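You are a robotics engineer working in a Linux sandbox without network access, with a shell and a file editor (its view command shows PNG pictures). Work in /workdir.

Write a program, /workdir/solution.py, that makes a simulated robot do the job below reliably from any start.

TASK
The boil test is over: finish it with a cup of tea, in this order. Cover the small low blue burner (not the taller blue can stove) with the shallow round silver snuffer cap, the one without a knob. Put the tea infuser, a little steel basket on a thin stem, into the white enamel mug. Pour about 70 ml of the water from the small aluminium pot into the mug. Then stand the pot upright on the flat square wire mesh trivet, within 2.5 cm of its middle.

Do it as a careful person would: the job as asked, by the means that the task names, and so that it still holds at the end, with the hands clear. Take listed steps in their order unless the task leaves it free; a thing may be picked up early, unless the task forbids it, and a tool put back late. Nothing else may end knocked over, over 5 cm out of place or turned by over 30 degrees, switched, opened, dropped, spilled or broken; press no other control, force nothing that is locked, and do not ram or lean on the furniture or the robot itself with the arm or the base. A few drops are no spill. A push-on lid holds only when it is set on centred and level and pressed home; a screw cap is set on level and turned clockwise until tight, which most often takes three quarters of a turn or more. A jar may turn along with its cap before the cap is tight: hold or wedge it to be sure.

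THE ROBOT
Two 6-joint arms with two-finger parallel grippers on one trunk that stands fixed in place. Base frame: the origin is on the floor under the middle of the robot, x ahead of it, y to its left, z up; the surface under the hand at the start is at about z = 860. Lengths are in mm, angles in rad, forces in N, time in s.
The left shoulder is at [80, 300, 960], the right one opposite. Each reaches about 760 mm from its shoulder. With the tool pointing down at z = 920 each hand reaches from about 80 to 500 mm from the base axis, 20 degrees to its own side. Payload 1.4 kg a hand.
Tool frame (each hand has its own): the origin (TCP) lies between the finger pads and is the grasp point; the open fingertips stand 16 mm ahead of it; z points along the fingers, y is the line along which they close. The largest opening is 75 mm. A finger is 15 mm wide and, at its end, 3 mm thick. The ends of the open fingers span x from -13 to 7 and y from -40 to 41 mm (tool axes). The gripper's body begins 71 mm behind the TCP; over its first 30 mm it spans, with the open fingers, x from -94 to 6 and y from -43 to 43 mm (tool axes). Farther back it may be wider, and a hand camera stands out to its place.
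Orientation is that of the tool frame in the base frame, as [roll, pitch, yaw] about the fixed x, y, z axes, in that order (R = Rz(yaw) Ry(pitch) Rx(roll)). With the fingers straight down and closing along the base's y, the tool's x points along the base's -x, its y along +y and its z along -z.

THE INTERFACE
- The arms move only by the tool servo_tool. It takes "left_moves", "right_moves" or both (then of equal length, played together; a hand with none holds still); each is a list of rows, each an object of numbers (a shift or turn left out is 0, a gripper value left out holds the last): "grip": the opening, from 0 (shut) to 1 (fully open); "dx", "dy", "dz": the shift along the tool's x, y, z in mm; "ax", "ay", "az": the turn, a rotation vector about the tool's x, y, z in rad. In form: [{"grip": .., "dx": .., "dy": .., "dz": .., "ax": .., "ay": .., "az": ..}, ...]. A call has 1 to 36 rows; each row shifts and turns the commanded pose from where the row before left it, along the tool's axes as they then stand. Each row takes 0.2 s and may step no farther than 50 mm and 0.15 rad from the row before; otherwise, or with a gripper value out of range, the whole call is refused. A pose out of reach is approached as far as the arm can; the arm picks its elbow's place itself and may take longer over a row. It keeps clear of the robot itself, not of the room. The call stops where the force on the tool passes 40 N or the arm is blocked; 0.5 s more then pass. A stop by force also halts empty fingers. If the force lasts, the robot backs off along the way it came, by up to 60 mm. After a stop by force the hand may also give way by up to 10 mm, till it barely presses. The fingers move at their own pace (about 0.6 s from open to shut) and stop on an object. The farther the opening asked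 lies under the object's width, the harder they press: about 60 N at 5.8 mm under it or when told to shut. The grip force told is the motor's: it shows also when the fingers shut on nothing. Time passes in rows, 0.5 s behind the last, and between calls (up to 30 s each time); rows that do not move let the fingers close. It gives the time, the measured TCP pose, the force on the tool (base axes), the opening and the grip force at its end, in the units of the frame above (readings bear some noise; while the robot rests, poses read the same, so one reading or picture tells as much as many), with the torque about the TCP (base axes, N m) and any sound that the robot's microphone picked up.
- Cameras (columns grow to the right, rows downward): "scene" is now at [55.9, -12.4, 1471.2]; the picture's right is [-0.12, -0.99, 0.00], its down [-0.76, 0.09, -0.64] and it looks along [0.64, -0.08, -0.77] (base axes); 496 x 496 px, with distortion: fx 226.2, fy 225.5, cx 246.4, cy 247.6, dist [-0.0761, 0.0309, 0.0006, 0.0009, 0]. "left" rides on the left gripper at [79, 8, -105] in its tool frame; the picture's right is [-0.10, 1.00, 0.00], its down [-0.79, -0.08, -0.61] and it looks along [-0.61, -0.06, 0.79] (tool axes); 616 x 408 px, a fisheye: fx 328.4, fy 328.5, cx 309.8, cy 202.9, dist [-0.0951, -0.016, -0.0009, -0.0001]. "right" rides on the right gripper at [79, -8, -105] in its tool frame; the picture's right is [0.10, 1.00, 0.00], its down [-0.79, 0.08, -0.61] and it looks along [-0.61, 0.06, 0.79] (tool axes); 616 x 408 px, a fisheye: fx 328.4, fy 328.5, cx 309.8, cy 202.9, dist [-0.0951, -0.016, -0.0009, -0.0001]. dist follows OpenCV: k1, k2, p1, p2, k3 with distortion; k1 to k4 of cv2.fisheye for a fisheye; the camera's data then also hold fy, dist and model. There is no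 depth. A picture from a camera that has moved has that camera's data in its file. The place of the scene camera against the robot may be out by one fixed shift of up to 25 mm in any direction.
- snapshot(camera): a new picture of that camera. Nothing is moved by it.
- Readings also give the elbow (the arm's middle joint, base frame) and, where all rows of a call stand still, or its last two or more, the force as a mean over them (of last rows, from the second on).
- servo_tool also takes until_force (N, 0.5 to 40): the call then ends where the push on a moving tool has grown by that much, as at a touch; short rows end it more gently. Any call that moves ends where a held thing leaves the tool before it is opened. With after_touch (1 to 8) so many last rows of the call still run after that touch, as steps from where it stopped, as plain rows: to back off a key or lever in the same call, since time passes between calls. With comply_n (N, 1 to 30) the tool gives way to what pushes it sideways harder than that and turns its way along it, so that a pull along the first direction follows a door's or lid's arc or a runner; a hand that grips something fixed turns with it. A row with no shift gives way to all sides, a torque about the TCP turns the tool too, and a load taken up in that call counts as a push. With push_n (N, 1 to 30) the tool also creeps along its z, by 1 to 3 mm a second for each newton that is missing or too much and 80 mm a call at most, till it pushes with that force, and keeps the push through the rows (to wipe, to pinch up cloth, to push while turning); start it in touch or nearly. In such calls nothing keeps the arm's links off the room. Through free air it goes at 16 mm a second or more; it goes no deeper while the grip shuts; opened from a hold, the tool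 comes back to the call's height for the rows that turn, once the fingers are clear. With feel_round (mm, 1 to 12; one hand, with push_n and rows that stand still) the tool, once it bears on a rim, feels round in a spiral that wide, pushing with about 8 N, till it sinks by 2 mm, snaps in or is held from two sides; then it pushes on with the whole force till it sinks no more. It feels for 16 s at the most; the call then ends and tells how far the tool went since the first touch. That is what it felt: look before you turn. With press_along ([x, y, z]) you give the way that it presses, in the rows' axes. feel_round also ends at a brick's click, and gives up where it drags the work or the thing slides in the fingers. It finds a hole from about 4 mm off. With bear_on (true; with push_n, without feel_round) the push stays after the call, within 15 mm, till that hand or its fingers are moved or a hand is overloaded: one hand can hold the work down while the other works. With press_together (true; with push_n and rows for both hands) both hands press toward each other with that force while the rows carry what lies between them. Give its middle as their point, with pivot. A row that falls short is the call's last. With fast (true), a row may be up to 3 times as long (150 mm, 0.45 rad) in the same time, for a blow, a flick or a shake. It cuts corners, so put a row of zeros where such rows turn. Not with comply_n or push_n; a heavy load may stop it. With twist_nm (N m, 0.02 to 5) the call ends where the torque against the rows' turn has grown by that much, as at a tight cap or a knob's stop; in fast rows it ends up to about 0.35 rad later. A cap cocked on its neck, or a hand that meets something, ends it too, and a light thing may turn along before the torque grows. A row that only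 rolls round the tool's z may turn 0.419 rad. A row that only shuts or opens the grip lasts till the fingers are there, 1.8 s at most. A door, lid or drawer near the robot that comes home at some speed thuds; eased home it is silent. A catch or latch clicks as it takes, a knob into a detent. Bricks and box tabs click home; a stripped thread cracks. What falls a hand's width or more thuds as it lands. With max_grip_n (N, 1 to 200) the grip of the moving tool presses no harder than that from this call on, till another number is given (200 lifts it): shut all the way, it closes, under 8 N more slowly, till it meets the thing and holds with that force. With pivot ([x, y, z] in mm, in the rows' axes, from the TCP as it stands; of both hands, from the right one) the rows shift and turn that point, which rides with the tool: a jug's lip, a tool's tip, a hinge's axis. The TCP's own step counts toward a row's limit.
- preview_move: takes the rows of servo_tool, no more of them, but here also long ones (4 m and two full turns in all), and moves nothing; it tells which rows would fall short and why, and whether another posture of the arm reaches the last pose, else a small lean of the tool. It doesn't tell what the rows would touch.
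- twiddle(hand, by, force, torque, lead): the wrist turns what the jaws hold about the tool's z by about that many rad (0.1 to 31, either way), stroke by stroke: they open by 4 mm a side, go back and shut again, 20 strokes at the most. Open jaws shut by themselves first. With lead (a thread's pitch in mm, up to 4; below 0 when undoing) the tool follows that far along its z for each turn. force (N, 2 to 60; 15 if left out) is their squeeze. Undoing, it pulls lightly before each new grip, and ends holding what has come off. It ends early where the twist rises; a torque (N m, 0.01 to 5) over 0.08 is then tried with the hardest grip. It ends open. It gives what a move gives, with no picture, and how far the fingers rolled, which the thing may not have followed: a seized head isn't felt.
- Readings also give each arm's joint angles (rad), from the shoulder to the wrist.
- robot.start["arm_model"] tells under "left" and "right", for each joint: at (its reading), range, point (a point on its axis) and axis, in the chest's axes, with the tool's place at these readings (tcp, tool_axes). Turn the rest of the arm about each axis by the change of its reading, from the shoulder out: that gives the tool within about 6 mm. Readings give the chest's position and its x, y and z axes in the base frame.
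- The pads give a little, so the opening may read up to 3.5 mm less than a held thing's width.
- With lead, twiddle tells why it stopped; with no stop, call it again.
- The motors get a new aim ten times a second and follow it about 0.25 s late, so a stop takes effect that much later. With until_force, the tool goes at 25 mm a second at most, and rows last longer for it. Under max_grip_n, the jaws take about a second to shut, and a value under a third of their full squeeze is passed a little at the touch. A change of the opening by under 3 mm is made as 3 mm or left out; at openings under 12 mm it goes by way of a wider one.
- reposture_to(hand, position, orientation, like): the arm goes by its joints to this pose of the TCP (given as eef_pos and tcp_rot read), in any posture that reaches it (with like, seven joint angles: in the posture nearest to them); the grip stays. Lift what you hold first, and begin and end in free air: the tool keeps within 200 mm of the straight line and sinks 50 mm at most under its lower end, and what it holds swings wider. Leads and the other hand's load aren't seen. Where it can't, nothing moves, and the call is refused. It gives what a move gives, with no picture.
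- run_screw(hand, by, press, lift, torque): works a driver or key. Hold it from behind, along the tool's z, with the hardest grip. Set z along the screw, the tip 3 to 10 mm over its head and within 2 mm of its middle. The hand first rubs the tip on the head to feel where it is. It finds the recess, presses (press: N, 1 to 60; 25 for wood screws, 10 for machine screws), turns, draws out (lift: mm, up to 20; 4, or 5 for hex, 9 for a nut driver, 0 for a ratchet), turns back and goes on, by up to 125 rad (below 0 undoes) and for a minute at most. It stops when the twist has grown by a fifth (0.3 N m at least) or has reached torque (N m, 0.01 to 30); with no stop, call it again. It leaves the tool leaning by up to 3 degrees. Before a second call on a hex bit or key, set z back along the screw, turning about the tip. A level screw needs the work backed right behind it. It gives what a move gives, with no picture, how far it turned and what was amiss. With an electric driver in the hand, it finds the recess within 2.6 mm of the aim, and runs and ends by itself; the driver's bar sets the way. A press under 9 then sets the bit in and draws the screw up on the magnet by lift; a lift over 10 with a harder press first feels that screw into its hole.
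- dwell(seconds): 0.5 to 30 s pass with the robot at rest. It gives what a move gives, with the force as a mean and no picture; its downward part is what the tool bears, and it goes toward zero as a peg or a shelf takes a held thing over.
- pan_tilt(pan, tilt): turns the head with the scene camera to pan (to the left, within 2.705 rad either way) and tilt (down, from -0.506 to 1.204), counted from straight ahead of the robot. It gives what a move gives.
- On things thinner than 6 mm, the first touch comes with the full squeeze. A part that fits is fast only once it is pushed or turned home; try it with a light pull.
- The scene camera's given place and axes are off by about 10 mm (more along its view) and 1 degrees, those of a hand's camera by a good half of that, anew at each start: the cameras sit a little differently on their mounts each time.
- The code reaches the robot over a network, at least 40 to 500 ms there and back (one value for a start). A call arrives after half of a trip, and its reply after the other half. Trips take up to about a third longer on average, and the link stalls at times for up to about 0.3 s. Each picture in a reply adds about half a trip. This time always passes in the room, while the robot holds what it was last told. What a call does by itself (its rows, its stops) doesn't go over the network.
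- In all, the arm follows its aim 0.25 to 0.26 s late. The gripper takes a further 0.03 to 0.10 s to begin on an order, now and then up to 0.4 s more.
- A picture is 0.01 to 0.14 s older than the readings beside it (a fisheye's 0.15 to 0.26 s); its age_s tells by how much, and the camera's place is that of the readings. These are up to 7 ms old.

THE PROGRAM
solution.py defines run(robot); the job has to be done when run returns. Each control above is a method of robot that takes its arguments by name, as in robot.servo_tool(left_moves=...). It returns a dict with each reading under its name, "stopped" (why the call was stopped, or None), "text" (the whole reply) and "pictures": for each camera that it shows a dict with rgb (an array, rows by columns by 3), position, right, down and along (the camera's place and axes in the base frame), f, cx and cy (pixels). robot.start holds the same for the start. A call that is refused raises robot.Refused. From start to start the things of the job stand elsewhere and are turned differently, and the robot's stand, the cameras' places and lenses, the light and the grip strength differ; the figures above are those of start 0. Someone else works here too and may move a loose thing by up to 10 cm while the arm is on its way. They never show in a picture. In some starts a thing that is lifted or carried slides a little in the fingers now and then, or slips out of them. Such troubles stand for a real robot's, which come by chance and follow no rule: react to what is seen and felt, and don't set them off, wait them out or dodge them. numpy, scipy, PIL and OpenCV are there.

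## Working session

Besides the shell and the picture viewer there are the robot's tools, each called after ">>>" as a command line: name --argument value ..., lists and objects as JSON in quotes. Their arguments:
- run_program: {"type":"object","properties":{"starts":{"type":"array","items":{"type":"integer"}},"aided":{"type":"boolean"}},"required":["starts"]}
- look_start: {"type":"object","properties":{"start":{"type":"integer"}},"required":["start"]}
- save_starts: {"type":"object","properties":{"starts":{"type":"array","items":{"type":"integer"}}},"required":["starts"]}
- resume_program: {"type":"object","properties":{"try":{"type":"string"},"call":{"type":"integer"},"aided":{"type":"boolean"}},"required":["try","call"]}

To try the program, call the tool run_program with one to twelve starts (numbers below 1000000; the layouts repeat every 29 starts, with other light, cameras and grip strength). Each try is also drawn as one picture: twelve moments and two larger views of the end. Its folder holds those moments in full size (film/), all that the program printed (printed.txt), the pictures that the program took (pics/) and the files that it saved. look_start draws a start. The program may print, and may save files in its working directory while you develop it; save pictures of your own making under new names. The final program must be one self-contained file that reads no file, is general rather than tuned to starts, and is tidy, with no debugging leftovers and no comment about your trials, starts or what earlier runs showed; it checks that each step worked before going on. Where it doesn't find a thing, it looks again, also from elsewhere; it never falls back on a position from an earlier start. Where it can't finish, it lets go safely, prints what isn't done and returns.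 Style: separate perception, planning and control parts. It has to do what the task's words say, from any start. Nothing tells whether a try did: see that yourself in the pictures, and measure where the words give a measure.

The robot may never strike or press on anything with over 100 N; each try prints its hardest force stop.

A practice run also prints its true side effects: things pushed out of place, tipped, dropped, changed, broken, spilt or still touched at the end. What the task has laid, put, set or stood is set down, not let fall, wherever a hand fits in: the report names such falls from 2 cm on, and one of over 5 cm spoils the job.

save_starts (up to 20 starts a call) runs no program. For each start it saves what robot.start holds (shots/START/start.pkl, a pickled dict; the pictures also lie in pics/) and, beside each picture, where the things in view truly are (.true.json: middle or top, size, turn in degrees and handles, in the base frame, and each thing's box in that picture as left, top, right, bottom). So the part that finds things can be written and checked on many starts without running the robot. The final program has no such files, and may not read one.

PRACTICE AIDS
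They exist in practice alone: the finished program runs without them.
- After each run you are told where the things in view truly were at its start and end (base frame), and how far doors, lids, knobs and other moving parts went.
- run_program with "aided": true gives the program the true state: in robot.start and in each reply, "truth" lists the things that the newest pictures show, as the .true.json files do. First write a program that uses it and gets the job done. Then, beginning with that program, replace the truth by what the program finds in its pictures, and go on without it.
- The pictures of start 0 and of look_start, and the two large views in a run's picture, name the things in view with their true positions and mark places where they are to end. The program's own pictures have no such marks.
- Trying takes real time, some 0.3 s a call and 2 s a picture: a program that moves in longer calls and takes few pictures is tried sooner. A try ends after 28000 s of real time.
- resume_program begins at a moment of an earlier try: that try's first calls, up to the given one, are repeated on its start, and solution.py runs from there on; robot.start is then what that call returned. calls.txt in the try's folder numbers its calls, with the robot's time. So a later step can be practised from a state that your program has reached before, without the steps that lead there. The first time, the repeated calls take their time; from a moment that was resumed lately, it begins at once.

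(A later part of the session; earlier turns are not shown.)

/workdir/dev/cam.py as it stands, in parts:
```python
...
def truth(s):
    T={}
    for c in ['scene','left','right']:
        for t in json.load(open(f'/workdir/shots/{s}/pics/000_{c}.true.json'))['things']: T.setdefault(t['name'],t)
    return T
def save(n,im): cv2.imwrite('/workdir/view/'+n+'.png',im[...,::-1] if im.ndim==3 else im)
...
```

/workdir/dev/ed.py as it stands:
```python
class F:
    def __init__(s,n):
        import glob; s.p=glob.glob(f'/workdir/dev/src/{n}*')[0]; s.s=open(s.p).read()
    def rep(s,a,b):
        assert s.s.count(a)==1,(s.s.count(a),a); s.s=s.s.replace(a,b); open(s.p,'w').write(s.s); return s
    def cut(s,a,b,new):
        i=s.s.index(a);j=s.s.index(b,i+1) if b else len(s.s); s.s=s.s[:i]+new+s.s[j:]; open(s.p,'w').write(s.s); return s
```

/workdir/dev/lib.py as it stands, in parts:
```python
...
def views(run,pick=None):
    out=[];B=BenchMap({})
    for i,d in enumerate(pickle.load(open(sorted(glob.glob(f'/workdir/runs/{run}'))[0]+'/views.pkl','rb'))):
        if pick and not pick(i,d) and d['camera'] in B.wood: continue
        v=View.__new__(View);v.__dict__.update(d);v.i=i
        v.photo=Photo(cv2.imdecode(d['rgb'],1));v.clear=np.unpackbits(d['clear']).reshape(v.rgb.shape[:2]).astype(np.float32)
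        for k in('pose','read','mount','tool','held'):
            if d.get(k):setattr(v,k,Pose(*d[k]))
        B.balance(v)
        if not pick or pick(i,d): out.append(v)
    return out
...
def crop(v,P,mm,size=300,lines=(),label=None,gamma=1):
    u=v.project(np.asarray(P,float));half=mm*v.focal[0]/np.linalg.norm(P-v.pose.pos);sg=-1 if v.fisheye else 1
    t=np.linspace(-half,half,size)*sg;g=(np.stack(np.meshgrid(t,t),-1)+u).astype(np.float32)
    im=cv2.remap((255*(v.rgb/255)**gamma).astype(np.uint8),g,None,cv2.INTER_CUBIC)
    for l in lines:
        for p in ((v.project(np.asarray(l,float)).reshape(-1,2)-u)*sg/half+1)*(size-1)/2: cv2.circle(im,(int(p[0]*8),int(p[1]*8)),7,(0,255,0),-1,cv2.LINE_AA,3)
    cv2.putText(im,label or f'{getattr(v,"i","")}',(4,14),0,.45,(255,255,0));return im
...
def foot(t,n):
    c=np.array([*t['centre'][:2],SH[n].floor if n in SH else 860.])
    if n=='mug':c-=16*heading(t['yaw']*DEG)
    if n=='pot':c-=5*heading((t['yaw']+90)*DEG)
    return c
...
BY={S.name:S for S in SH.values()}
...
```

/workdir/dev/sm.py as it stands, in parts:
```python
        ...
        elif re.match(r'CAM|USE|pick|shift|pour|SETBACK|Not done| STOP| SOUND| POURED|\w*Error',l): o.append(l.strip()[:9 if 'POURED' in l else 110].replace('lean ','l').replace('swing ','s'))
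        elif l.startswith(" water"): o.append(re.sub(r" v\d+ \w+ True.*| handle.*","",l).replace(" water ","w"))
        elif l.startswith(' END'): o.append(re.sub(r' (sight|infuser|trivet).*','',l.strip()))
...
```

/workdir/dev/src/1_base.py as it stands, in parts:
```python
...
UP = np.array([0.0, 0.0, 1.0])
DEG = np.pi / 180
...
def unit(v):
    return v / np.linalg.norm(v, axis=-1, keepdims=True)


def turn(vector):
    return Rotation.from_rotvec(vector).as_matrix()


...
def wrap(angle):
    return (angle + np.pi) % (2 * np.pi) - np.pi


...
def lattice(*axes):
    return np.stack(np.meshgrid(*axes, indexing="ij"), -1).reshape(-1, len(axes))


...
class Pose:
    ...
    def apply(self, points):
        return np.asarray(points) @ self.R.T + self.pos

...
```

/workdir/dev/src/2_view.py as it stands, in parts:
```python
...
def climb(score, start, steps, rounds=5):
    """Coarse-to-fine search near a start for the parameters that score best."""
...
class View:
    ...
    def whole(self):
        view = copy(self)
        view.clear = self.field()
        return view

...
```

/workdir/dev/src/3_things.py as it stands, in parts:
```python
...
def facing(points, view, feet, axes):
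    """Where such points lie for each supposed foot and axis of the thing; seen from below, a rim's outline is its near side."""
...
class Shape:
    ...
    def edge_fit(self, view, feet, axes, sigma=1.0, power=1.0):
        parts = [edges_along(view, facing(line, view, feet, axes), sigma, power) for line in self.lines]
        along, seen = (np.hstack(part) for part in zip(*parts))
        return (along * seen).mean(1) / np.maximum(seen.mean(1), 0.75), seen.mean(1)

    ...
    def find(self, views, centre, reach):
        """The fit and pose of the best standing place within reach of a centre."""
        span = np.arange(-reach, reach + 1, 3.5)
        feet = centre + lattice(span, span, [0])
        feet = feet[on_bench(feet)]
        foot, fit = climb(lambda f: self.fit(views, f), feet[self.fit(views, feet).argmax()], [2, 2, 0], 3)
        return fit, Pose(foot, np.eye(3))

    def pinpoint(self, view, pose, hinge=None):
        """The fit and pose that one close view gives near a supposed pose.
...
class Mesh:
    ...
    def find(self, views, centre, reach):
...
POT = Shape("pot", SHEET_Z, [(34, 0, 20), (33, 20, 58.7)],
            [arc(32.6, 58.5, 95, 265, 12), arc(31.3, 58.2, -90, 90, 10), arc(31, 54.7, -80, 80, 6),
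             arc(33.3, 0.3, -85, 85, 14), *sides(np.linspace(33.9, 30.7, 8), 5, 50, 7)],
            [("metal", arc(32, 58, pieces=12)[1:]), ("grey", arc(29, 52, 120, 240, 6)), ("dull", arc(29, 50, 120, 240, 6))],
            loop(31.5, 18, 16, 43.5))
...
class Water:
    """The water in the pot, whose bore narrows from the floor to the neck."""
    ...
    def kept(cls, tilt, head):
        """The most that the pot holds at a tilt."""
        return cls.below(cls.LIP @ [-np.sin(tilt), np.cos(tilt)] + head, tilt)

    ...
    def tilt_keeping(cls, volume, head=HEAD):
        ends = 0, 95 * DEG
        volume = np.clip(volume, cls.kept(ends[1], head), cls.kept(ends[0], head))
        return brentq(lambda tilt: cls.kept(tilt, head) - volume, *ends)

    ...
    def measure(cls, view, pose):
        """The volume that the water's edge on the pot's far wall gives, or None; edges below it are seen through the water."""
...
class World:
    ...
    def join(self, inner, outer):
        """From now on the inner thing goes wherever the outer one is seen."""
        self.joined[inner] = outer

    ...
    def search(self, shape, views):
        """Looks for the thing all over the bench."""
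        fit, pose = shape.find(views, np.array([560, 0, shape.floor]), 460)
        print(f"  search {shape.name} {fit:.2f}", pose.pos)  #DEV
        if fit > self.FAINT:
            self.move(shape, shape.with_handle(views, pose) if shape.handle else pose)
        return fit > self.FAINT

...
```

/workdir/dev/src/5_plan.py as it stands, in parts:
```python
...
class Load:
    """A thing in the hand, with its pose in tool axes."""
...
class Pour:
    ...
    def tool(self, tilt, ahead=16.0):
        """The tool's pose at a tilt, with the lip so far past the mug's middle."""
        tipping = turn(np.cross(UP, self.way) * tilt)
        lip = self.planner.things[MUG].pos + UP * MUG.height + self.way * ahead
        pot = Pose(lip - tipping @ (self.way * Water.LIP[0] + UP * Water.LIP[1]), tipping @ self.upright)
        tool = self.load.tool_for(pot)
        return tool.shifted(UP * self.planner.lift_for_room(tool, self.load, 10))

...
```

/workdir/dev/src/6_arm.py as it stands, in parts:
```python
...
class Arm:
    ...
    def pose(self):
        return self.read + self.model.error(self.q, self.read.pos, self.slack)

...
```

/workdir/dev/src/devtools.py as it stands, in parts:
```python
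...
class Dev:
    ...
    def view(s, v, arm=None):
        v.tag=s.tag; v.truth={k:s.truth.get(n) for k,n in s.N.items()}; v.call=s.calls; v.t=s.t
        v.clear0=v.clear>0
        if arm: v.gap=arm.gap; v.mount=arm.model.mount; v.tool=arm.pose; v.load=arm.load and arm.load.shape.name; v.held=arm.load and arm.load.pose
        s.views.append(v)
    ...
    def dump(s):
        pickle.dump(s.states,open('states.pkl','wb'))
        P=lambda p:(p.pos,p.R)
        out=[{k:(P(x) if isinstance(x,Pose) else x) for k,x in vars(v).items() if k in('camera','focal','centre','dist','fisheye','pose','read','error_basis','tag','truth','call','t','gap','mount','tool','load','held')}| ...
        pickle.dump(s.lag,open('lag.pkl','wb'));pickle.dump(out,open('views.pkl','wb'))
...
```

View /workdir/view/a.png

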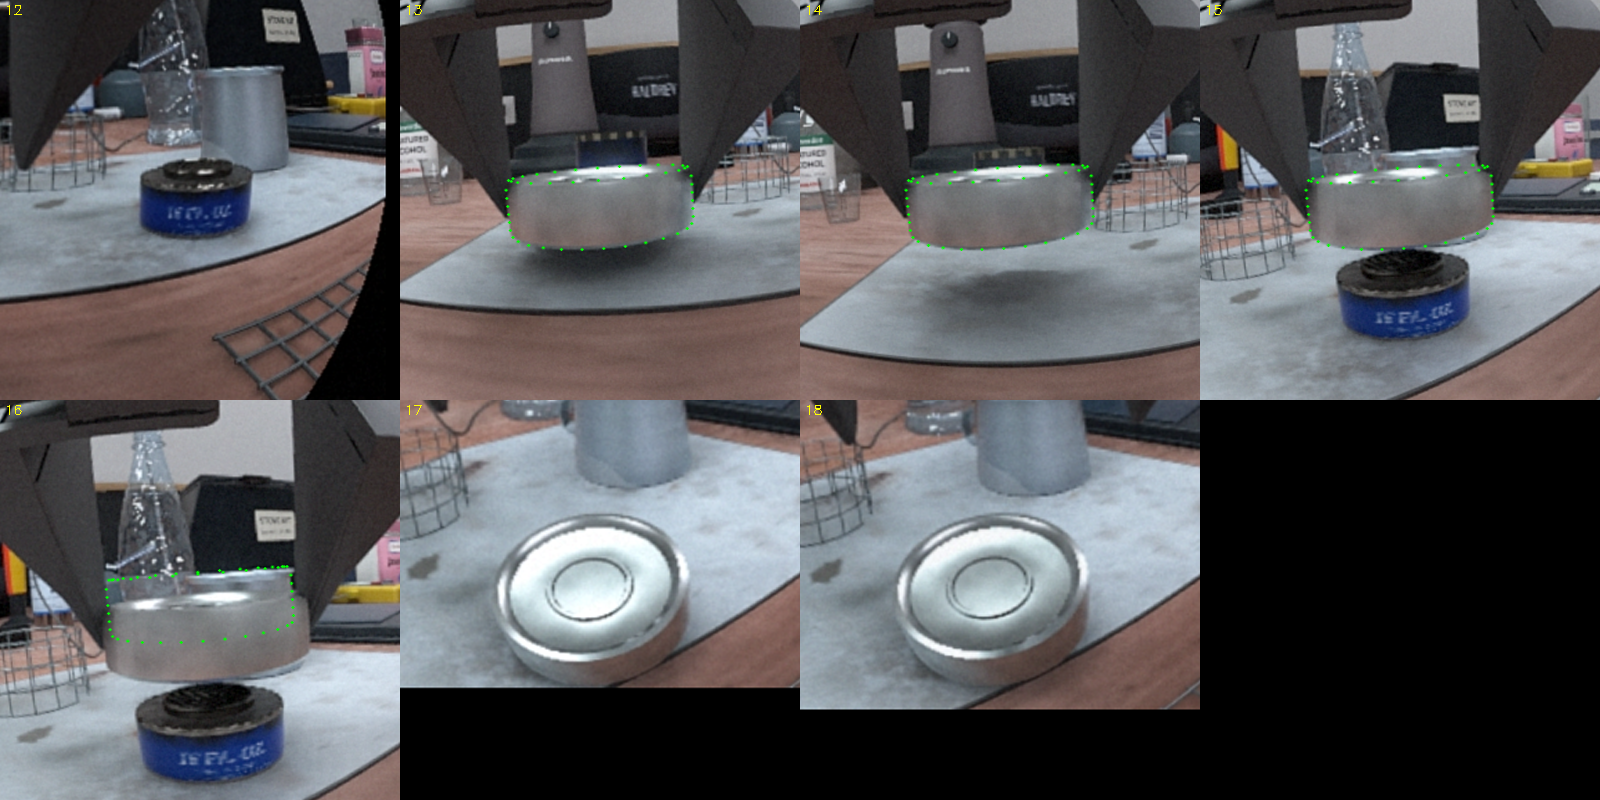

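```bash
cd /workdir/dev; cat > t33.py <<'E'
from lib import *
from multiprocessing import Pool
def both(S,view,pose,hinge):
    middle = pose.apply(UP * S.height / 2); ray = unit(middle - view.pose.pos); side=hinge
    basis = np.array([side, np.cross(side, ray), ray]); spacing = np.array([1, 1, 3, 3 * DEG]); counts=(2,24,5,9)
    def placed(steps):
        axes = Rotation.from_rotvec(steps[:, 3:] * side).apply(pose.z)
        return middle + steps[:, :3] @ basis - axes * S.height / 2, axes
    def score(steps, sigma=0.8):
        surprise = np.linalg.norm(steps / [12, 12, 12, 12 * DEG], axis=1) ** 2
        trust = 1 - 0.15 * surprise / (1 + surprise) - 0.05 * (steps[:, 3] != 0)
        return S.edge_fit(view, *placed(steps), sigma, 0.65)[0] * trust
    grid = lattice(*(np.arange(-n, n + 1) for n in counts)) * spacing
    a=climb(score,np.zeros(4),spacing/2,3)
    b=max([a]+[climb(score,s,spacing/2,3) for s in grid[score(grid, 1.5).argsort()[-6:]]],key=lambda o:o[1])
    f=lambda s,sg:S.edge_fit(view,*placed(s[None]),sg)[0][0]
    return [(x[0]/[1,1,1,DEG],x[1],f(x[0],1.5),f(x[0],.8)) for x in(a,b)]
def do(r):
    out=[]
    try: V=views(r,lambda i,d:d.get('load'))
    except Exception as e: return out
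    for v in V:
        if not isinstance(getattr(v,'held',None),Pose): continue
        S=BY[v.load]; out.append((r,v.i,v.load,v.gap,both(S,v.whole(),v.tool@v.held,v.tool.R[:,1])))
    return out
R=[d.split('/')[-1] for d in sorted(glob.glob('/workdir/runs/0[34]*')) if os.path.exists(d+'/views.pkl')]
with Pool(2) as p: O=sum(p.map(do,R,1),[])
pickle.dump(O,open('/tmp/loads.pkl','wb'));print(len(R),len(O))
for r,i,n,g,(a,b) in O:
    if np.abs(a[0]-b[0]).max()>4 or np.abs(b[0]).max()>6: print(r[:3],r[9:],i,n[:3],*[f"{x[0].round().astype(int)} {x[1]:.3f} {x[2]:.2f} {x[3]:.2f} |".replace('  ',' ') for x in(a,b)])
E
time python3 t33.py
```

```text
49 570
031 20 14 snu [0 3 0 0] 0.118 0.68 0.68 | [ 0 5 -1 7] 0.156 0.65 0.68 |
031 20 20 inf [ 0 0 -2 0] 0.174 0.78 0.77 | [ 0 -1 -7 0] 0.175 0.86 0.82 |
031 20 21 inf [0 0 0 0] 0.163 0.66 0.68 | [0 1 5 0] 0.168 0.68 0.70 |
031 20 22 inf [ 0 -1 0 -3] 0.176 0.68 0.73 | [ 0 -2 -4 0] 0.180 0.72 0.70 |
034 10 21 inf [0 0 0 0] 0.169 0.74 0.75 | [0 1 5 0] 0.180 0.74 0.78 |
034 12 14 snu [ 0 0 -1 -2] 0.167 0.56 0.59 | [-2 -2 6 -4] 0.176 0.74 0.75 |
034 12 21 inf [0 0 1 3] 0.139 0.62 0.63 | [ 0 -1 -4 0] 0.145 0.68 0.66 |
034 20 28 snu [ 0 -1 -1 2] 0.122 0.52 0.61 | [-1 -2 -6 0] 0.145 0.52 0.64 |
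034 20 44 inf [0 0 1 0] 0.165 0.80 0.71 | [ 0 -1 -5 0] 0.178 0.77 0.74 |
035 28 26 inf [0 0 0 0] 0.147 0.64 0.68 | [ 0 -1 -4 0] 0.150 0.72 0.74 |
035 28 40 pot [-1 0 0 0] 0.178 0.71 0.69 | [-1 -1 2 -4] 0.178 0.69 0.70 |
037 11 22 inf [0 0 0 0] 0.160 0.66 0.71 | [0 1 5 3] 0.164 0.76 0.73 |
037 11 54 pot [0 0 0 0] 0.139 0.67 0.67 | [ 0 -2 -2 -5] 0.142 0.76 0.75 |
037 22 36 pot [0 0 2 0] 0.143 0.59 0.65 | [ 0 -3 0 -7] 0.151 0.58 0.68 |
037 24 16 snu [0 0 0 0] 0.140 0.65 0.69 | [ 3 0 -7 1] 0.150 0.72 0.74 |
037 9 22 inf [0 1 4 0] 0.186 0.71 0.71 | [ 0 0 1 -4] 0.194 0.74 0.76 |
038 0 31 pot [0 1 3 4] 0.106 0.52 0.53 | [ 0 2 -2 0] 0.140 0.61 0.62 |
038 2 21 inf [ 0 -2 -1 0] 0.137 0.69 0.68 | [ 0 -3 -10  0] 0.137 0.77 0.75 |
038 2 22 inf [0 0 1 0] 0.148 0.72 0.74 | [ 0 3 12 0] 0.161 0.75 0.77 |
038 2 32 pot [0 1 5 0] 0.041 0.10 0.15 | [-1 19 9 11] 0.102 0.57 0.54 |
038 3 15 snu [0 0 0 0] 0.167 0.60 0.69 | [-2 0 6 -2] 0.167 0.77 0.82 |
038 3 16 snu [ 0 0 -1 0] 0.165 0.62 0.66 | [-2 0 6 -2] 0.167 0.76 0.80 |
039 2 22 inf [ 0 -1 5 0] 0.101 0.50 0.57 | [ 0 -5 3 0] 0.173 0.76 0.74 |
044 17 21 inf [-1 0 -3 0] 0.148 0.76 0.77 | [ -1 -1 -10  0] 0.156 0.81 0.78 |
044 17 22 inf [0 0 2 0] 0.144 0.82 0.78 | [0 1 7 0] 0.153 0.83 0.83 |
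044 17 23 inf [0 0 1 0] 0.135 0.70 0.73 | [ 0 1 4 -5] 0.146 0.82 0.83 |
044 25 50 pot [ 0 -1 -1 0] 0.079 0.25 0.26 | [ 0 4 -3 0] 0.148 0.56 0.57 |
044 7 24 inf [ 0 0 -1 0] 0.174 0.75 0.75 | [ 0 -1 -5 0] 0.175 0.72 0.70 |
044 8 22 inf [0 0 0 0] 0.167 0.83 0.79 | [0 1 4 0] 0.170 0.78 0.77 |
045 25 0 pot [ 0 -1 3 0] 0.026 0.02 0.07 | [ 2 2 8 17] 0.064 0.18 0.22 |
046 41 37 pot [-1 -1 0 0] 0.147 0.64 0.68 | [0 1 0 5] 0.150 0.71 0.74 |
046 42 13 snu [0 0 0 0] 0.149 0.62 0.70 | [ -2 -1 -10  2] 0.153 0.70 0.68 |
046 42 34 pot [ 0 2 1 -3] 0.072 0.33 0.37 | [0 8 3 0] 0.130 0.71 0.72 |
046 42 39 pot [ 0 0 -1 0] 0.132 0.63 0.64 | [ 0 -1 -2 -5] 0.144 0.75 0.74 |
046 43 40 pot [ 1 1 0 -2] 0.055 0.28 0.31 | [ 0 7 -1 -3] 0.156 0.79 0.77 |
046 43 42 pot [0 1 0 2] 0.153 0.75 0.74 | [ 0 -1 -2 -3] 0.163 0.70 0.73 |
047 48 15 snu [0 0 0 0] 0.139 0.55 0.62 | [ 1 -10 16  0] 0.159 0.62 0.54 |
047 48 36 pot [-1 0 3 -4] 0.140 0.70 0.72 | [0 1 1 0] 0.141 0.60 0.59 |
047 49 14 snu [ 0 1 -4 0] 0.174 0.74 0.75 | [-2 1 -7 0] 0.175 0.67 0.68 |
047 50 32 pot [0 0 1 0] 0.068 0.26 0.29 | [ 0 3 -1 -4] 0.149 0.58 0.58 |
047 50 37 pot [0 0 0 0] 0.128 0.57 0.60 | [ 0 -1 0 -4] 0.139 0.64 0.68 |
047 52 33 pot [1 0 0 0] 0.125 0.62 0.60 | [ 2 -10  8 -6] 0.129 0.63 0.59 |
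047 52 34 pot [0 1 0 0] 0.078 0.35 0.36 | [ -2 10 -10  7] 0.147 0.68 0.66 |
047 52 36 pot [0 0 0 0] 0.109 0.54 0.57 | [ 0 -1 0 -4] 0.112 0.72 0.70 |
numpy/_core/fromnumeric.py:3860: RuntimeWarning: Mean of empty slice.
  return _methods._mean(a, axis=axis, dtype=dtype,
numpy/_core/_methods.py:136: RuntimeWarning: invalid value encountered in divide
  ret = um.true_divide(

real	4m26.958s
user	8m28.612s
sys	0m10.207s
```

```bash
cd /workdir/dev; python3 - <<'E'
from ed import F
F(3).rep("""        counts = (10, 10, 2, 0) if hinge is None else (2, 24, 5, 9)
""","""        if hinge is None:
            counts, likely, doubt = (10, 10, 2, 0), (12, 12, 12, 1), 0.15
        else:
            counts, likely, doubt = (2, 24, 5, 9), (4, 8, 8, 12 * DEG), 0.35
""").rep("""steps / [12, 12, 12, 12 * DEG], axis=1""","steps / likely, axis=1").rep("1 - 0.15 * surprise","1 - doubt * surprise")
E
cat t29.py; cat t19.py; for r in 037 038 039 044 046 047; do for d in ../runs/${r}_*; do echo -n "${d:8} "; grep -E "^pick pot|^pour|water|POURED" $d/log.txt | sed -E 's/ handle.*//; s/ +/ /g; s/pick pot c[0-9]+//; s/pour c[0-9]+//; s/v[0-9]+ (left|right) True.*//' | tr '\n' ' ' | cut -c1-200; echo; done; done
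```

```text
from lib import *
import re
def sets(pat):
  for f in sorted(glob.glob(f'../runs/{pat}/log.txt')):
    L=open(f).read();run=f.split('/')[2]
    for m in re.finditer(r' v(\d+) \w+ \w+ .*\n  water (\d+) (\[.*?\]) handle (\S+)',L):
        b,n=int(m[1]),int(m[2]);yield run,m[3],int(m[4])+120,views(run,lambda i,d:b-n<i<=b)
if __name__=='__main__':
  ims=[]
  for pat in ('046_start43','039_start4'):
   for run,vols,hd,V in list(sets(pat))[:2]:
    for v in V:
        t=v.truth['pot'];f=foot(t,'pot');f[2]=t['foot_top_z'][0]
        fit,p=POT.pinpoint(v,Pose(f,turn(UP*(t['yaw']+120)*DEG)));vol=Water.measure(v,p)
        ray=unit(v.pose.pos-p.apply(UP*30));rel=wrap(bearing(-ray)-(t['yaw']+120)*DEG)/DEG
        marks=[facing(arc(Water.bore(h),h,110,250,2),v,p.pos[None],UP) for h in (25,30,35)]+[facing(l,v,p.pos[None],UP) for l in POT.lines[:2]]
        ims.append(upright(v,p.apply(UP*55),38,300,marks,f'{run[9:]} v{v.i} el{np.arcsin(ray[2])/DEG:.0f} rel{rel:.0f} {vol and round(vol)}'))
        h,s=v.prof;print(run,v.i,vols,'hd err',round(wrap((hd-120-t['yaw'])*DEG)/DEG),vol and round(vol),round(fit,2),(p.pos-f).round(1),' '.join(f'{x*100:.0f}' for x in s[(h>=24)&(h<=36)][::2]))
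  save('a',grid(ims,6))
import glob,re,sys
for d in sorted(glob.glob('../runs/03[1-9]*')+glob.glob('../runs/0[4-9]*')):
    if d[8:11]<sys.argv[1]: continue
    L=open(d+'/log.txt').read()
    for m in re.finditer(r'^pour c\d+ (\S+) (\S+) way (\S+) hand (\S+)',L,re.M):
        pre=L[L.rfind('pick pot',0,m.start()):m.start()];post=L[m.end():]
        f=lambda s:[f"{a}/{b}({float(c.split()[-1]):.0f})" for c,a,b in re.findall(r'load \S+ gap \S+ \[(.*?)\].*tilt (\S+)/(\S+)',s)]
        w=re.search(r'water \d+ (\[.*?\])',post);w0=re.findall(r'water \d+ (\[.*?\])',L[:m.start()])[-1]
        print(d[8:].replace('_start','/'),*pre.split()[3:8:2],'aside',int(m[3])-int(m[4]),m[2],*f(pre),'|',*f(post)[:3],w0.replace('.',''),w and w[1].replace('.',''))
037_start11 == pour the water and stand the pot on the trivet 129 246.5  water 3 [90. 92. 91.]  left lean 70 swing 0 (13, 24, 49)  right lean 50 swing 15 (24, 24, 8)  water 3 [90. 91. 83.]  right lean 50 swing 5 

037_start22 == pour the water and stand the pot on the trivet 143 291.0  water 3 [100. 100. 102.]  left lean 62 swing -5 (24, 14, 25)  34.5 76.9 way 17 hand -38  water 3 [45. 46. 50.]  POURED 52.87891136133358 

037_start24 == pour the water and stand the pot on the trivet 139 292.3  water 3 [97. 98. 96.]  left lean 62 swing -15 (24, 24, 28)  35.8 78.9 way 29 hand -26  water 3 [18. 27. 24.]  POURED 71.84234322281753 

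037_start9 == pour the water and stand the pot on the trivet 131 260.4  water 3 [91. 93. 92.]  right lean 70 swing 0 (13, 14, 49)  right lean 60 swing -30 (24, 24, 29)  37.3 81.8 way 90 hand 35  water 3 [14. 19.

038_start0 == pour the water and stand the pot on the trivet 132 256.1  water 3 [92. 93. 92.]  right lean 46 swing -20 (24, 24, 5)  36.0 80.0 way 69 hand 25 cost 53  water 6 [10. 10. 13.]  POURED 81.237100793466

038_start1 == pour the water and stand the pot on the trivet 177 364.6  water 3 [90. 84. 90.]  right lean 60 swing 5 (13, 9, 20)  right lean 60 swing -5 (24, 24, 15)  36.9 81.8 way 70 hand 15 cost 6  water 8 [17

038_start2 == pour the water and stand the pot on the trivet 131 256.9  water 3 [92. 92. 92.]  right lean 54 swing 0 (24, 24, 8) Not done: pour the water and stand the pot on the trivet (the pot is too far away)

038_start3 == pour the water and stand the pot on the trivet 124 241.8  water 3 [93. 92. 90.]  right lean 62 swing 20 (24, 24, 40)  36.2 80.3 way -58 hand -14 cost 19  water 3 [18. 14. 17.]  POURED 74.8832192153

039_start2 == pour the water and stand the pot on the trivet 127 254.7  water 3 [92. 89. 89.]  right lean 54 swing 0 (24, 24, 8)  36.8 81.5 way 89 hand 45 cost 23  water 7 [14. 20. 15.]  POURED 72.95559038887882

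039_start4 == pour the water and stand the pot on the trivet 128 258.3  water 3 [95. 96. 83.]  right lean 60 swing 0 (24, 24, 39)  water 3 [92. 89. 87.]  right lean 54 swing -35 (24, 24, 27)  36.7 81.3 way 87 ha

039_start5 == pour the water and stand the pot on the trivet 128 296.7  water 3 [92. 93. 92.]  right lean 50 swing 0 (24, 24, 4)  36.2 80.3 way 78 hand 34 cost 8  water 3 [22. 17. 23.]  POURED 69.80159218492166 

039_start6 == pour the water and stand the pot on the trivet 126 257.0  water 3 [95. 95. 97.]  right lean 46 swing 5 (24, 24, 14)  34.8 77.9 way 68 hand 24 cost 19  water 3 [25. 23. 21.]  POURED 72.3768893960221

044_start17 == pour the water and stand the pot on the trivet 137 265.1  water 3 [92. 84. 91.]  right lean 60 swing -0 (13, 24, 18)  right lean 58 swing 0 (24, 24, 20)  36.4 80.8 way 71 hand 27 cost 11  water 5 [

044_start25 == pour the water and stand the pot on the trivet 168 355.7  water 3 [95. 93. 95.]  right lean 60 swing 0 (24, 24, 30)  water 3 [94. 90. 87.]  right lean 50 swing 0 (24, 24, 4)  36.3 80.5 way 79 hand 

044_start7 == pour the water and stand the pot on the trivet 133 278.6  water 3 [ 97. 99. 100.]  right lean 62 swing 25 (24, 24, 38)  33.7 76.1 way -50 hand 5 cost 7  water 5 [29. 26. 29.]  POURED 70.39157770207

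044_start8 == pour the water and stand the pot on the trivet 132 275.2  water 3 [98. 95. 96.]  right lean 68 swing 0 (24, 14, 47)  right lean 56 swing -5 (24, 24, 11)  34.5 77.4 way 75 hand 31 cost 6  water 4 [2

046_start41 == pour the water and stand the pot on the trivet 121 235.5  water 3 [96. 95. 95.]  right lean 52 swing 0 (24, 24, 6)  35.0 78.1 way 82 hand 38 cost 16  water 5 [26. 26. 24.]  POURED 69.468628418261 

046_start42 == pour the water and stand the pot on the trivet 136 263.4  water 3 [95. 94. 93.]  right lean 46 swing 0 (24, 24, 0)  35.5 79.0 way 75 hand 20 cost 8  water 5 [25. 26. 27.]  POURED 67.93456240724376 

046_start43 == pour the water and stand the pot on the trivet 122 262.7  water 3 [93. 89. 91.]  right lean 50 swing 0 (24, 24, 4)  water 3 [92. 82. 86.]  right lean 46 swing 35 (24, 24, 9)  38.8 86.0 way -58 hand

046_start44 == pour the water and stand the pot on the trivet 129 275.3  water 3 [90. 89. 83.]  right lean 56 swing -10 (24, 24, 12)  37.1 82.1 way 92 hand 37 cost 15  water 5 [13. 17. 16.]  POURED 73.03278738413

047_start48 == pour the water and stand the pot on the trivet 143 280.1  water 3 [97. 96. 96.]  right lean 58 swing 0 (24, 24, 20)  34.8 77.9 way 55 hand 11 cost 32  water 5 [33. 29. 44. 38.]  POURED 60.664546680

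047_start49 == pour the water and stand the pot on the trivet 140 323.6  water 3 [92. 91. 92.]  right lean 62 swing -25 (24, 14, 53)  36.4 80.8 way 86 hand 31 cost 13  water 4 [18. 17. 16.]  POURED 74.53782655809

047_start50 == pour the water and stand the pot on the trivet 128 300.8  water 3 [95. 92. 94.]  right lean 56 swing -20 (24, 24, 20)  35.6 79.3 way 58 hand 14 cost 40  water 3 [36. 36. 37.]  POURED 57.52854118188

047_start52 == pour the water and stand the pot on the trivet 131 256.2  water 3 [ 99. 101. 95.]  right lean 46 swing -10 (24, 24, 2)  33.7 76.1 way -68 hand -13 cost 19  water 3 [34. 36. 38.]  POURED 63.71795261
```

```bash
cd /workdir/dev; cat > t34.py <<'E'
from lib import *
import re
from multiprocessing import Pool
def do(r):
    L=open(f'../runs/{r}/log.txt').read()
    m=re.search(r'^pour c(\d+) (\S+) (\S+) way (\S+) hand (\S+)(?: cost (\d+))?',L,re.M)
    if not m: return
    w=re.search(r' v(\d+) \w+ \w+ .*\n  water (\d+) (\[.*?\])',L[m.end():])
    if not w: return
    b,n=int(w[1]),int(w[2])
    loads=re.findall(r'v(\d+) load \S+ gap \S+ \[(.*?)\](?:.*tilt (\S+))?',L[m.end():])[:3]
    V=views(r,lambda i,d:b-n<i<=b or i in(int(loads[0][0]),int(loads[0][0])+1,b-n-2));vols=[]
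    held=V[1].held; p0=None
    tl=V[1].tool@held
    for v in V[-n:]:
        if p0 is None:
            t=v.truth['pot']
            c=foot(t,'pot') if t else (V[-n-1].tool@V[-n-1].held).pos
            p0=POT.find(V[-n:],np.r_[c[:2],862],30)[1]
        vols.append(Water.measure(v,POT.pinpoint(v,p0)[1]))
    vols=[x for x in vols if x];ld=Load(POT,held);aside=int(m[4])-int(m[5]);med=np.median(vols) if vols else np.nan
    eq=Water.tilt_keeping(med)/DEG if vols else np.nan
    return f"{r[:3]}/{r[9:]:3} at{ld.held_at:.0f} aside{aside:4} offh{wrap(ld.hand_yaw+aside*DEG)/DEG:5.0f} tilt{m[3]} plan{Water.kept(float(m[3])*DEG,Water.HEAD):3.0f} left {med:3.0f} dtilt{eq-float(m[3]):5.1f} {np.round(vols).astype(int)} "+' '.join(f"({float(c.split()[-1]):.0f}){t}" for _,c,t in loads)
R=[d.split('/')[-1] for d in sorted(glob.glob('/workdir/runs/0[3-9]*')) if os.path.exists(d+'/views.pkl') and d.split('/')[-1][:3]>=sys.argv[1]]
def safe(r):
    try: return do(r)
    except Exception as e: return None
with Pool(2) as p: print(*filter(None,p.map(safe,R,1)),sep='\n')
E
time python3 t34.py 034 2>&1 | grep -v Warn
```

```text
034/10  at41 aside -44 offh  164 tilt85.2 plan 15 left  28 dtilt -8.4 [26 31 28] (0)39.3/39 (0)40.6/40 (0)0.1/1
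034/12  at48 aside -44 offh  138 tilt77.3 plan 27 left  41 dtilt -7.7 [41 46 40] (0)34.7/31 (0)33.3/30 (-3)3.6/4
034/20  at46 aside  44 offh   97 tilt81.3 plan 21 left  22 dtilt -0.9 [22 19 23] (0)36.9/35 (0)37.0/35 (-2)2.1/3
035/10  at50 aside -44 offh  132 tilt77.3 plan 27 left  37 dtilt -5.6 [34 44 39 36] (0)34.8/36 (0)33.2/34 (0)1.4/3
035/16  at44 aside  44 offh -125 tilt80.8 plan 22 left  33 dtilt -6.9 [31 33 33] (0)36.5/36 (0)36.3/36 (0)0.8/1
035/28  at45 aside -44 offh   81 tilt78.9 plan 25 left  29 dtilt -2.6 [29 28 33] (0)35.6/34 (0)34.2/33 (0)0.6/2
037/11  at44 aside  55 offh -164 tilt83.3 plan 18 left  10 dtilt  6.3 [ 9 14  3 10] (0)38.2/39 (0)39.0/40 (0)1.5/1
037/22  at47 aside  55 offh  -86 tilt76.9 plan 28 left  38 dtilt -5.6 [38 42 36] (0)34.6/33 (-7)29.8/32 (3)3.7/8
037/24  at49 aside  55 offh   93 tilt78.9 plan 25 left  13 dtilt  8.2 [13 25 13] (0)35.1/35 (0)34.6/35 (0)1.1/1
037/9   at44 aside  55 offh  104 tilt81.8 plan 20 left  18 dtilt  1.5 [14 19 18] (0)37.5/38 (0)37.1/37 (0)0.9/1
038/0   at45 aside  44 offh   83 tilt80.0 plan 23 left  24 dtilt -0.7 [23 20 26 24 27] (0)35.2/35 (0)36.0/36 (0)1.4/1
038/1   at44 aside  55 offh -130 tilt81.8 plan 20 left  33 dtilt -7.9 [33] (0)37.0/37 (0)37.9/38 (0)1.4/1
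038/3   at47 aside -44 offh   83 tilt80.3 plan 22 left  22 dtilt  0.4 [24 20] (0)35.8/36 (0)36.0/36 (0)0.6/1
039/2   at35 aside  44 offh -140 tilt81.5 plan 21 left  24 dtilt -2.2 [23 24 30 25 31 20 24] (0)36.0/36 (0)37.3/37 (0)0.9/1
039/4   at37 aside  44 offh  -83 tilt81.3 plan 21 left  38 dtilt-10.0 [34 38 41] (0)37.0/37 (0)36.6/36 (0)0.6/1
039/5   at34 aside  44 offh -115 tilt80.3 plan 22 left  39 dtilt -9.4 [36 39 41] (0)35.5/35 (0)35.6/36 (0)1.0/1
039/6   at47 aside  44 offh   91 tilt77.9 plan 26 left  24 dtilt  1.4 [24 26 20] (0)34.9/34 (0)33.2/33 (0)0.8/0
044/17  at44 aside  44 offh -126 tilt80.8 plan 22 left  39 dtilt -9.9 [33 42 39] (0)36.0/35 (0)36.9/35 (0)1.5/3
044/25  at40 aside  55 offh -125 tilt80.5 plan 22 left  40 dtilt-10.0 [40 40] (0)36.3/35 (0)36.6/33 (0)1.0/4
044/7   at45 aside -55 offh   92 tilt76.1 plan 29 left  44 dtilt -7.7 [44 44 48 42] (0)33.8/33 (0)32.2/32 (0)0.9/1
044/8   at35 aside  44 offh  -95 tilt77.4 plan 27 left  43 dtilt -8.8 [40 47 38 48] (0)34.6/34 (0)33.4/33 (0)0.8/1
046/41  at37 aside  44 offh -137 tilt78.1 plan 26 left  40 dtilt -7.6 [33 42 46 37] (0)34.1/34 (0)1.2/1 (0)1.4/1
046/42  at46 aside  55 offh -137 tilt79.0 plan 24 left  42 dtilt -9.8 [42 42 41] (0)34.6/33 (0)1.1/3 (0)0.9/4
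046/43  at43 aside -55 offh  -80 tilt86.0 plan 14 left  15 dtilt -0.2 [13 17 16 14 15 15 13 15] (0)38.8/38 (0)1.3/2 (0)1.4/2
046/44  at36 aside  55 offh   70 tilt82.1 plan 20 left  19 dtilt  0.6 [13 20 19] (0)36.7/36 (0)0.6/0 (0)0.9/1
047/48  at47 aside  44 offh -150 tilt77.9 plan 26 left nan dtilt  nan [] (0) (0) (-5)
047/49  at47 aside  55 offh  112 tilt80.8 plan 22 left 104 dtilt-34.5 [104] (0) (0) (0)
047/50  at40 aside  44 offh  -89 tilt79.3 plan 24 left  72 dtilt-22.6 [72] (0) (-6) (0)
047/52  at37 aside -55 offh  139 tilt76.1 plan 29 left nan dtilt  nan [] (8) (0) (0)
real	0m21.413s
user	0m40.326s
sys	0m0.998s
```

```bash
cd /workdir/dev; grep -h "water" ../runs/047*/log.txt | grep handle | cut -c1-60; ls ../runs/047_start48; python3 - <<'E'
import re
s=open('t34.py').read()
s=s.replace("""            c=foot(t,'pot') if t else (V[-n-1].tool@V[-n-1].held).pos
            p0=POT.find(V[-n:],np.r_[c[:2],862],30)[1]""","""            c=foot(t,'pot') if t else (V[-n-1].tool@V[-n-1].held).pos
            hd=t['yaw'] if t else int(re.search(r'handle (\\S+)',L[m.end():])[1])
            p0=Pose(POT.find(V[-n:],np.r_[c[:2],862],30)[1].pos,turn(UP*(hd+120)*DEG))""")
s=s.replace("i in(int(loads[0][0]),int(loads[0][0])+1,b-n-2)","(int(loads[0][0])<=i<b and d.get('load'))")
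open('t34.py','w').write(s)
E
python3 t34.py 034 2>&1 | grep -v Warn
```

```text
  water 3 [97. 96. 96.] handle -270 None
  water 5 [33. 29. 44. 38.] handle -253 None
  water 3 [92. 91. 92.] handle -180 None
  water 4 [18. 17. 16.] handle -143 None
  water 3 [95. 92. 94.] handle 9 None
  water 3 [36. 36. 37.] handle 45 None
  water 3 [ 99. 101.  95.] handle 54 None
  water 3 [34. 36. 38.] handle -281 None
calls.txt
film
film.png
lag.pkl
log.txt
pics
printed.txt
solution.py
states.pkl
views.pkl
034/10  at41 aside -44 offh  164 tilt85.2 plan 15 left  15 dtilt -0.1 [15 16 15] (0)39.3/39 (0)40.6/40 (0)0.1/1
034/12  at48 aside -44 offh  138 tilt77.3 plan 27 left  35 dtilt -4.3 [36 35 33] (0)34.7/31 (0)33.3/30 (-3)3.6/4
034/20  at46 aside  44 offh   97 tilt81.3 plan 21 left  21 dtilt -0.3 [21 19 23] (0)36.9/35 (0)37.0/35 (-2)2.1/3
035/10  at50 aside -44 offh  132 tilt77.3 plan 27 left  25 dtilt  1.5 [25 26 25] (0)34.8/36 (0)33.2/34 (0)1.4/3
035/16  at44 aside  44 offh -125 tilt80.8 plan 22 left  20 dtilt  0.7 [20 21 20] (0)36.5/36 (0)36.3/36 (0)0.8/1
035/28  at45 aside -44 offh   81 tilt78.9 plan 25 left  26 dtilt -0.6 [25 27 26 25] (0)35.6/34 (0)34.2/33 (0)0.6/2
037/11  at44 aside  55 offh -164 tilt83.3 plan 18 left  15 dtilt  2.5 [16 15 14 12] (0)38.2/39 (0)39.0/40 (0)1.5/1
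037/22  at47 aside  55 offh  -86 tilt76.9 plan 28 left  32 dtilt -2.5 [31 33 32] (0)34.6/33 (-7)29.8/32 (3)3.7/8
037/24  at49 aside  55 offh   93 tilt78.9 plan 25 left  26 dtilt -0.6 [18 26 26] (0)35.1/35 (0)34.6/35 (0)1.1/1
037/9   at44 aside  55 offh  104 tilt81.8 plan 20 left  18 dtilt  1.5 [14 19 18] (0)37.5/38 (0)37.1/37 (0)0.9/1
038/0   at45 aside  44 offh   83 tilt80.0 plan 23 left  24 dtilt -0.9 [24 20 27 25 24 27] (0)35.2/35 (0)36.0/36 (0)1.4/1
038/1   at44 aside  55 offh -130 tilt81.8 plan 20 left  18 dtilt  1.2 [18 19 20 16] (0)37.0/37 (0)37.9/38 (0)1.4/1
038/3   at47 aside -44 offh   83 tilt80.3 plan 22 left  17 dtilt  3.6 [18 16 17] (0)35.8/36 (0)36.0/36 (0)0.6/1
039/2   at35 aside  44 offh -140 tilt81.5 plan 21 left  22 dtilt -1.1 [20 22 24 24 24 18 20] (0)36.0/36 (0)37.3/37 (0)0.9/1
039/4   at37 aside  44 offh  -83 tilt81.3 plan 21 left  20 dtilt  0.2 [20 20 21] (0)37.0/37 (0)36.6/36 (0)0.6/1
039/5   at34 aside  44 offh -115 tilt80.3 plan 22 left  21 dtilt  0.7 [21 21 20] (0)35.5/35 (0)35.6/36 (0)1.0/1
039/6   at47 aside  44 offh   91 tilt77.9 plan 26 left  24 dtilt  1.4 [24 27 21] (0)34.9/34 (0)33.2/33 (0)0.8/0
044/17  at44 aside  44 offh -126 tilt80.8 plan 22 left  26 dtilt -3.0 [25 27 26] (0)36.0/35 (0)36.9/35 (0)1.5/3
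044/25  at40 aside  55 offh -125 tilt80.5 plan 22 left  22 dtilt  0.2 [19 30 19 19 26 25] (0)36.3/35 (0)36.6/33 (0)1.0/4
044/7   at45 aside -55 offh   92 tilt76.1 plan 29 left  31 dtilt -0.8 [30 31 31] (0)33.8/33 (0)32.2/32 (0)0.9/1
044/8   at35 aside  44 offh  -95 tilt77.4 plan 27 left  30 dtilt -1.8 [28 32 21 33] (0)34.6/34 (0)33.4/33 (0)0.8/1
046/41  at37 aside  44 offh -137 tilt78.1 plan 26 left  26 dtilt -0.3 [26 29 26] (0)34.1/34 (0)1.2/1 (0)1.4/1
046/42  at46 aside  55 offh -137 tilt79.0 plan 24 left  29 dtilt -2.7 [27 31 27 32] (0)34.6/33 (0)1.1/3 (0)0.9/4
046/43  at43 aside -55 offh  -80 tilt86.0 plan 14 left  14 dtilt  0.1 [13 17 15 14 14 15 12 15] (0)38.8/38 (0)1.3/2 (0)1.4/2
046/44  at36 aside  55 offh   70 tilt82.1 plan 20 left  16 dtilt  2.4 [11 18 16] (0)36.7/36 (0)0.6/0 (0)0.9/1
047/48  at47 aside  44 offh -150 tilt77.9 plan 26 left  35 dtilt -5.1 [33 29 43 37] (0) (0) (-5)
047/49  at47 aside  55 offh  112 tilt80.8 plan 22 left  17 dtilt  3.1 [18 16 17] (0) (0) (0)
047/50  at40 aside  44 offh  -89 tilt79.3 plan 24 left  36 dtilt -7.1 [36 36 39] (0) (-6) (0)
047/52  at37 aside -55 offh  139 tilt76.1 plan 29 left  36 dtilt -3.5 [34 36 37] (8) (0) (0)
```

```bash
cd /workdir/dev; for s in 48 50 52; do sed -n '/^pick pot/,$p' ../runs/047_start$s/log.txt | grep -E "load|shut|pour|down|confirm|ready" | tr -s ' ' | tr '\n' ';'; echo; done; cat > t32.py <<'E'
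from lib import *
ims=[]
for s in (48,50,52):
  V=views(f'047_start{s}',lambda i,d:d.get('load')=='pot')
  for v,w in list(zip(V,V[1:]+V[-1:]))[:6]:
    P=v.tool.apply([-18,0,18]);p=v.tool@w.held
    ims.append(crop(v,P,62,300,[facing(l,v,p.pos[None],p.z) for l in POT.lines],f'{s} v{v.i}',.8))
save('a',grid(ims,6))
E
python3 t32.py
```

```text
 v32 ready 0.54 [-0.22 -0.48 0.04] ; shut 62.4 [0.32 0.2 0.78] lag [ 0.35 -3.53 -6.09] ; v33 load 0.58 gap 62.4 [-0.1 0.6 0.8 0. 0. ] ; v34 load 0.62 gap 62.4 [ 0.7 -1.1 -0.4 0. 0. ] ; v35 load 0.61 gap 62.4 [-0.7 0.9 1.3 0. 0. ] ;pour c192 34.8 77.9 way 55 hand 11 cost 32; v36 load 0.51 gap 62.4 [0.6 0.3 1.3 0. 0. ] ; confirm 0.57 [ 0.53 -2.72 -0.75] ; v37 load 0.67 gap 62.4 [-0.4 -0.6 1.1 0. 0. ] ; v38 load 0.55 gap 62.4 [-2.4 -0.6 0.8 -0. -5.2] ; v39 load 0.63 gap 62.4 [-0.5 0.7 0.6 0. 0. ] ; down [1.35 2.01 0.62] lag [-0.94 -3.66 -2.83];
 v30 ready 0.65 [ 1.27 -1.82 -1.08] ; shut 62.6 [ 0.42 0.36 -0.17] lag [-1.53 -2.31 -7.58] ; v31 load 0.51 gap 62.6 [ 2.2 -0.6 -2.2 0. 0. ] ; v32 load 0.46 gap 62.2 [ 4. -0.1 2.1 0. 0. ] ; v33 load 0.44 gap 62.2 [ 0. 0.3 -0. 0. 0. ] ;pour c177 35.6 79.3 way 58 hand 14 cost 40; v34 load 0.48 gap 62.2 [-0.3 0. 0.3 0. 0. ] ; confirm 0.50 [ 1.84 -3.36 4.7 ] ; v35 load 0.55 gap 61.9 [-0.4 -0.1 4. 0. -5.6] ; v36 load 0.46 gap 61.9 [-0.2 0. -0.1 0. 0. ] ; v37 load 0.49 gap 61.9 [0.2 0. 0.6 0. 0. ] ; down [1.27 1.97 1.57] lag [-4.02 -0.94 -9.71];
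 v30 ready 0.64 [2.9 2.7 0.68] ; shut 62.8 [ 0.23 -0.01 -0.01] lag [ 0.33 0.62 -7.02] ; v31 load 0.52 gap 62.8 [ 2.4 0.9 -1. 0. 0. ] ; v32 load 0.52 gap 62.8 [-0.3 -0.6 0.7 0. 0. ] ; v33 load 0.54 gap 62.8 [-15.5 2.7 3.1 -0. -6.4] ;pour c176 33.7 76.1 way -68 hand -13 cost 19; v34 load 0.58 gap 62.8 [17. -2.4 -4.2 -0. 7.5] ; confirm 0.64 [0.16 0.73 0.53] ; v35 load 0.55 gap 62.8 [-0.4 0. 0.6 0. 0. ] ; v36 load 0.46 gap 62.8 [ 0.3 -0. -0.2 0. 0. ] ; v37 load 0.58 gap 62.8 [-0.6 -0.2 0.9 0. 0. ] ; down [ 0.6 1.65 -0.02] lag [-2.19 -0.8 -8.56];
```

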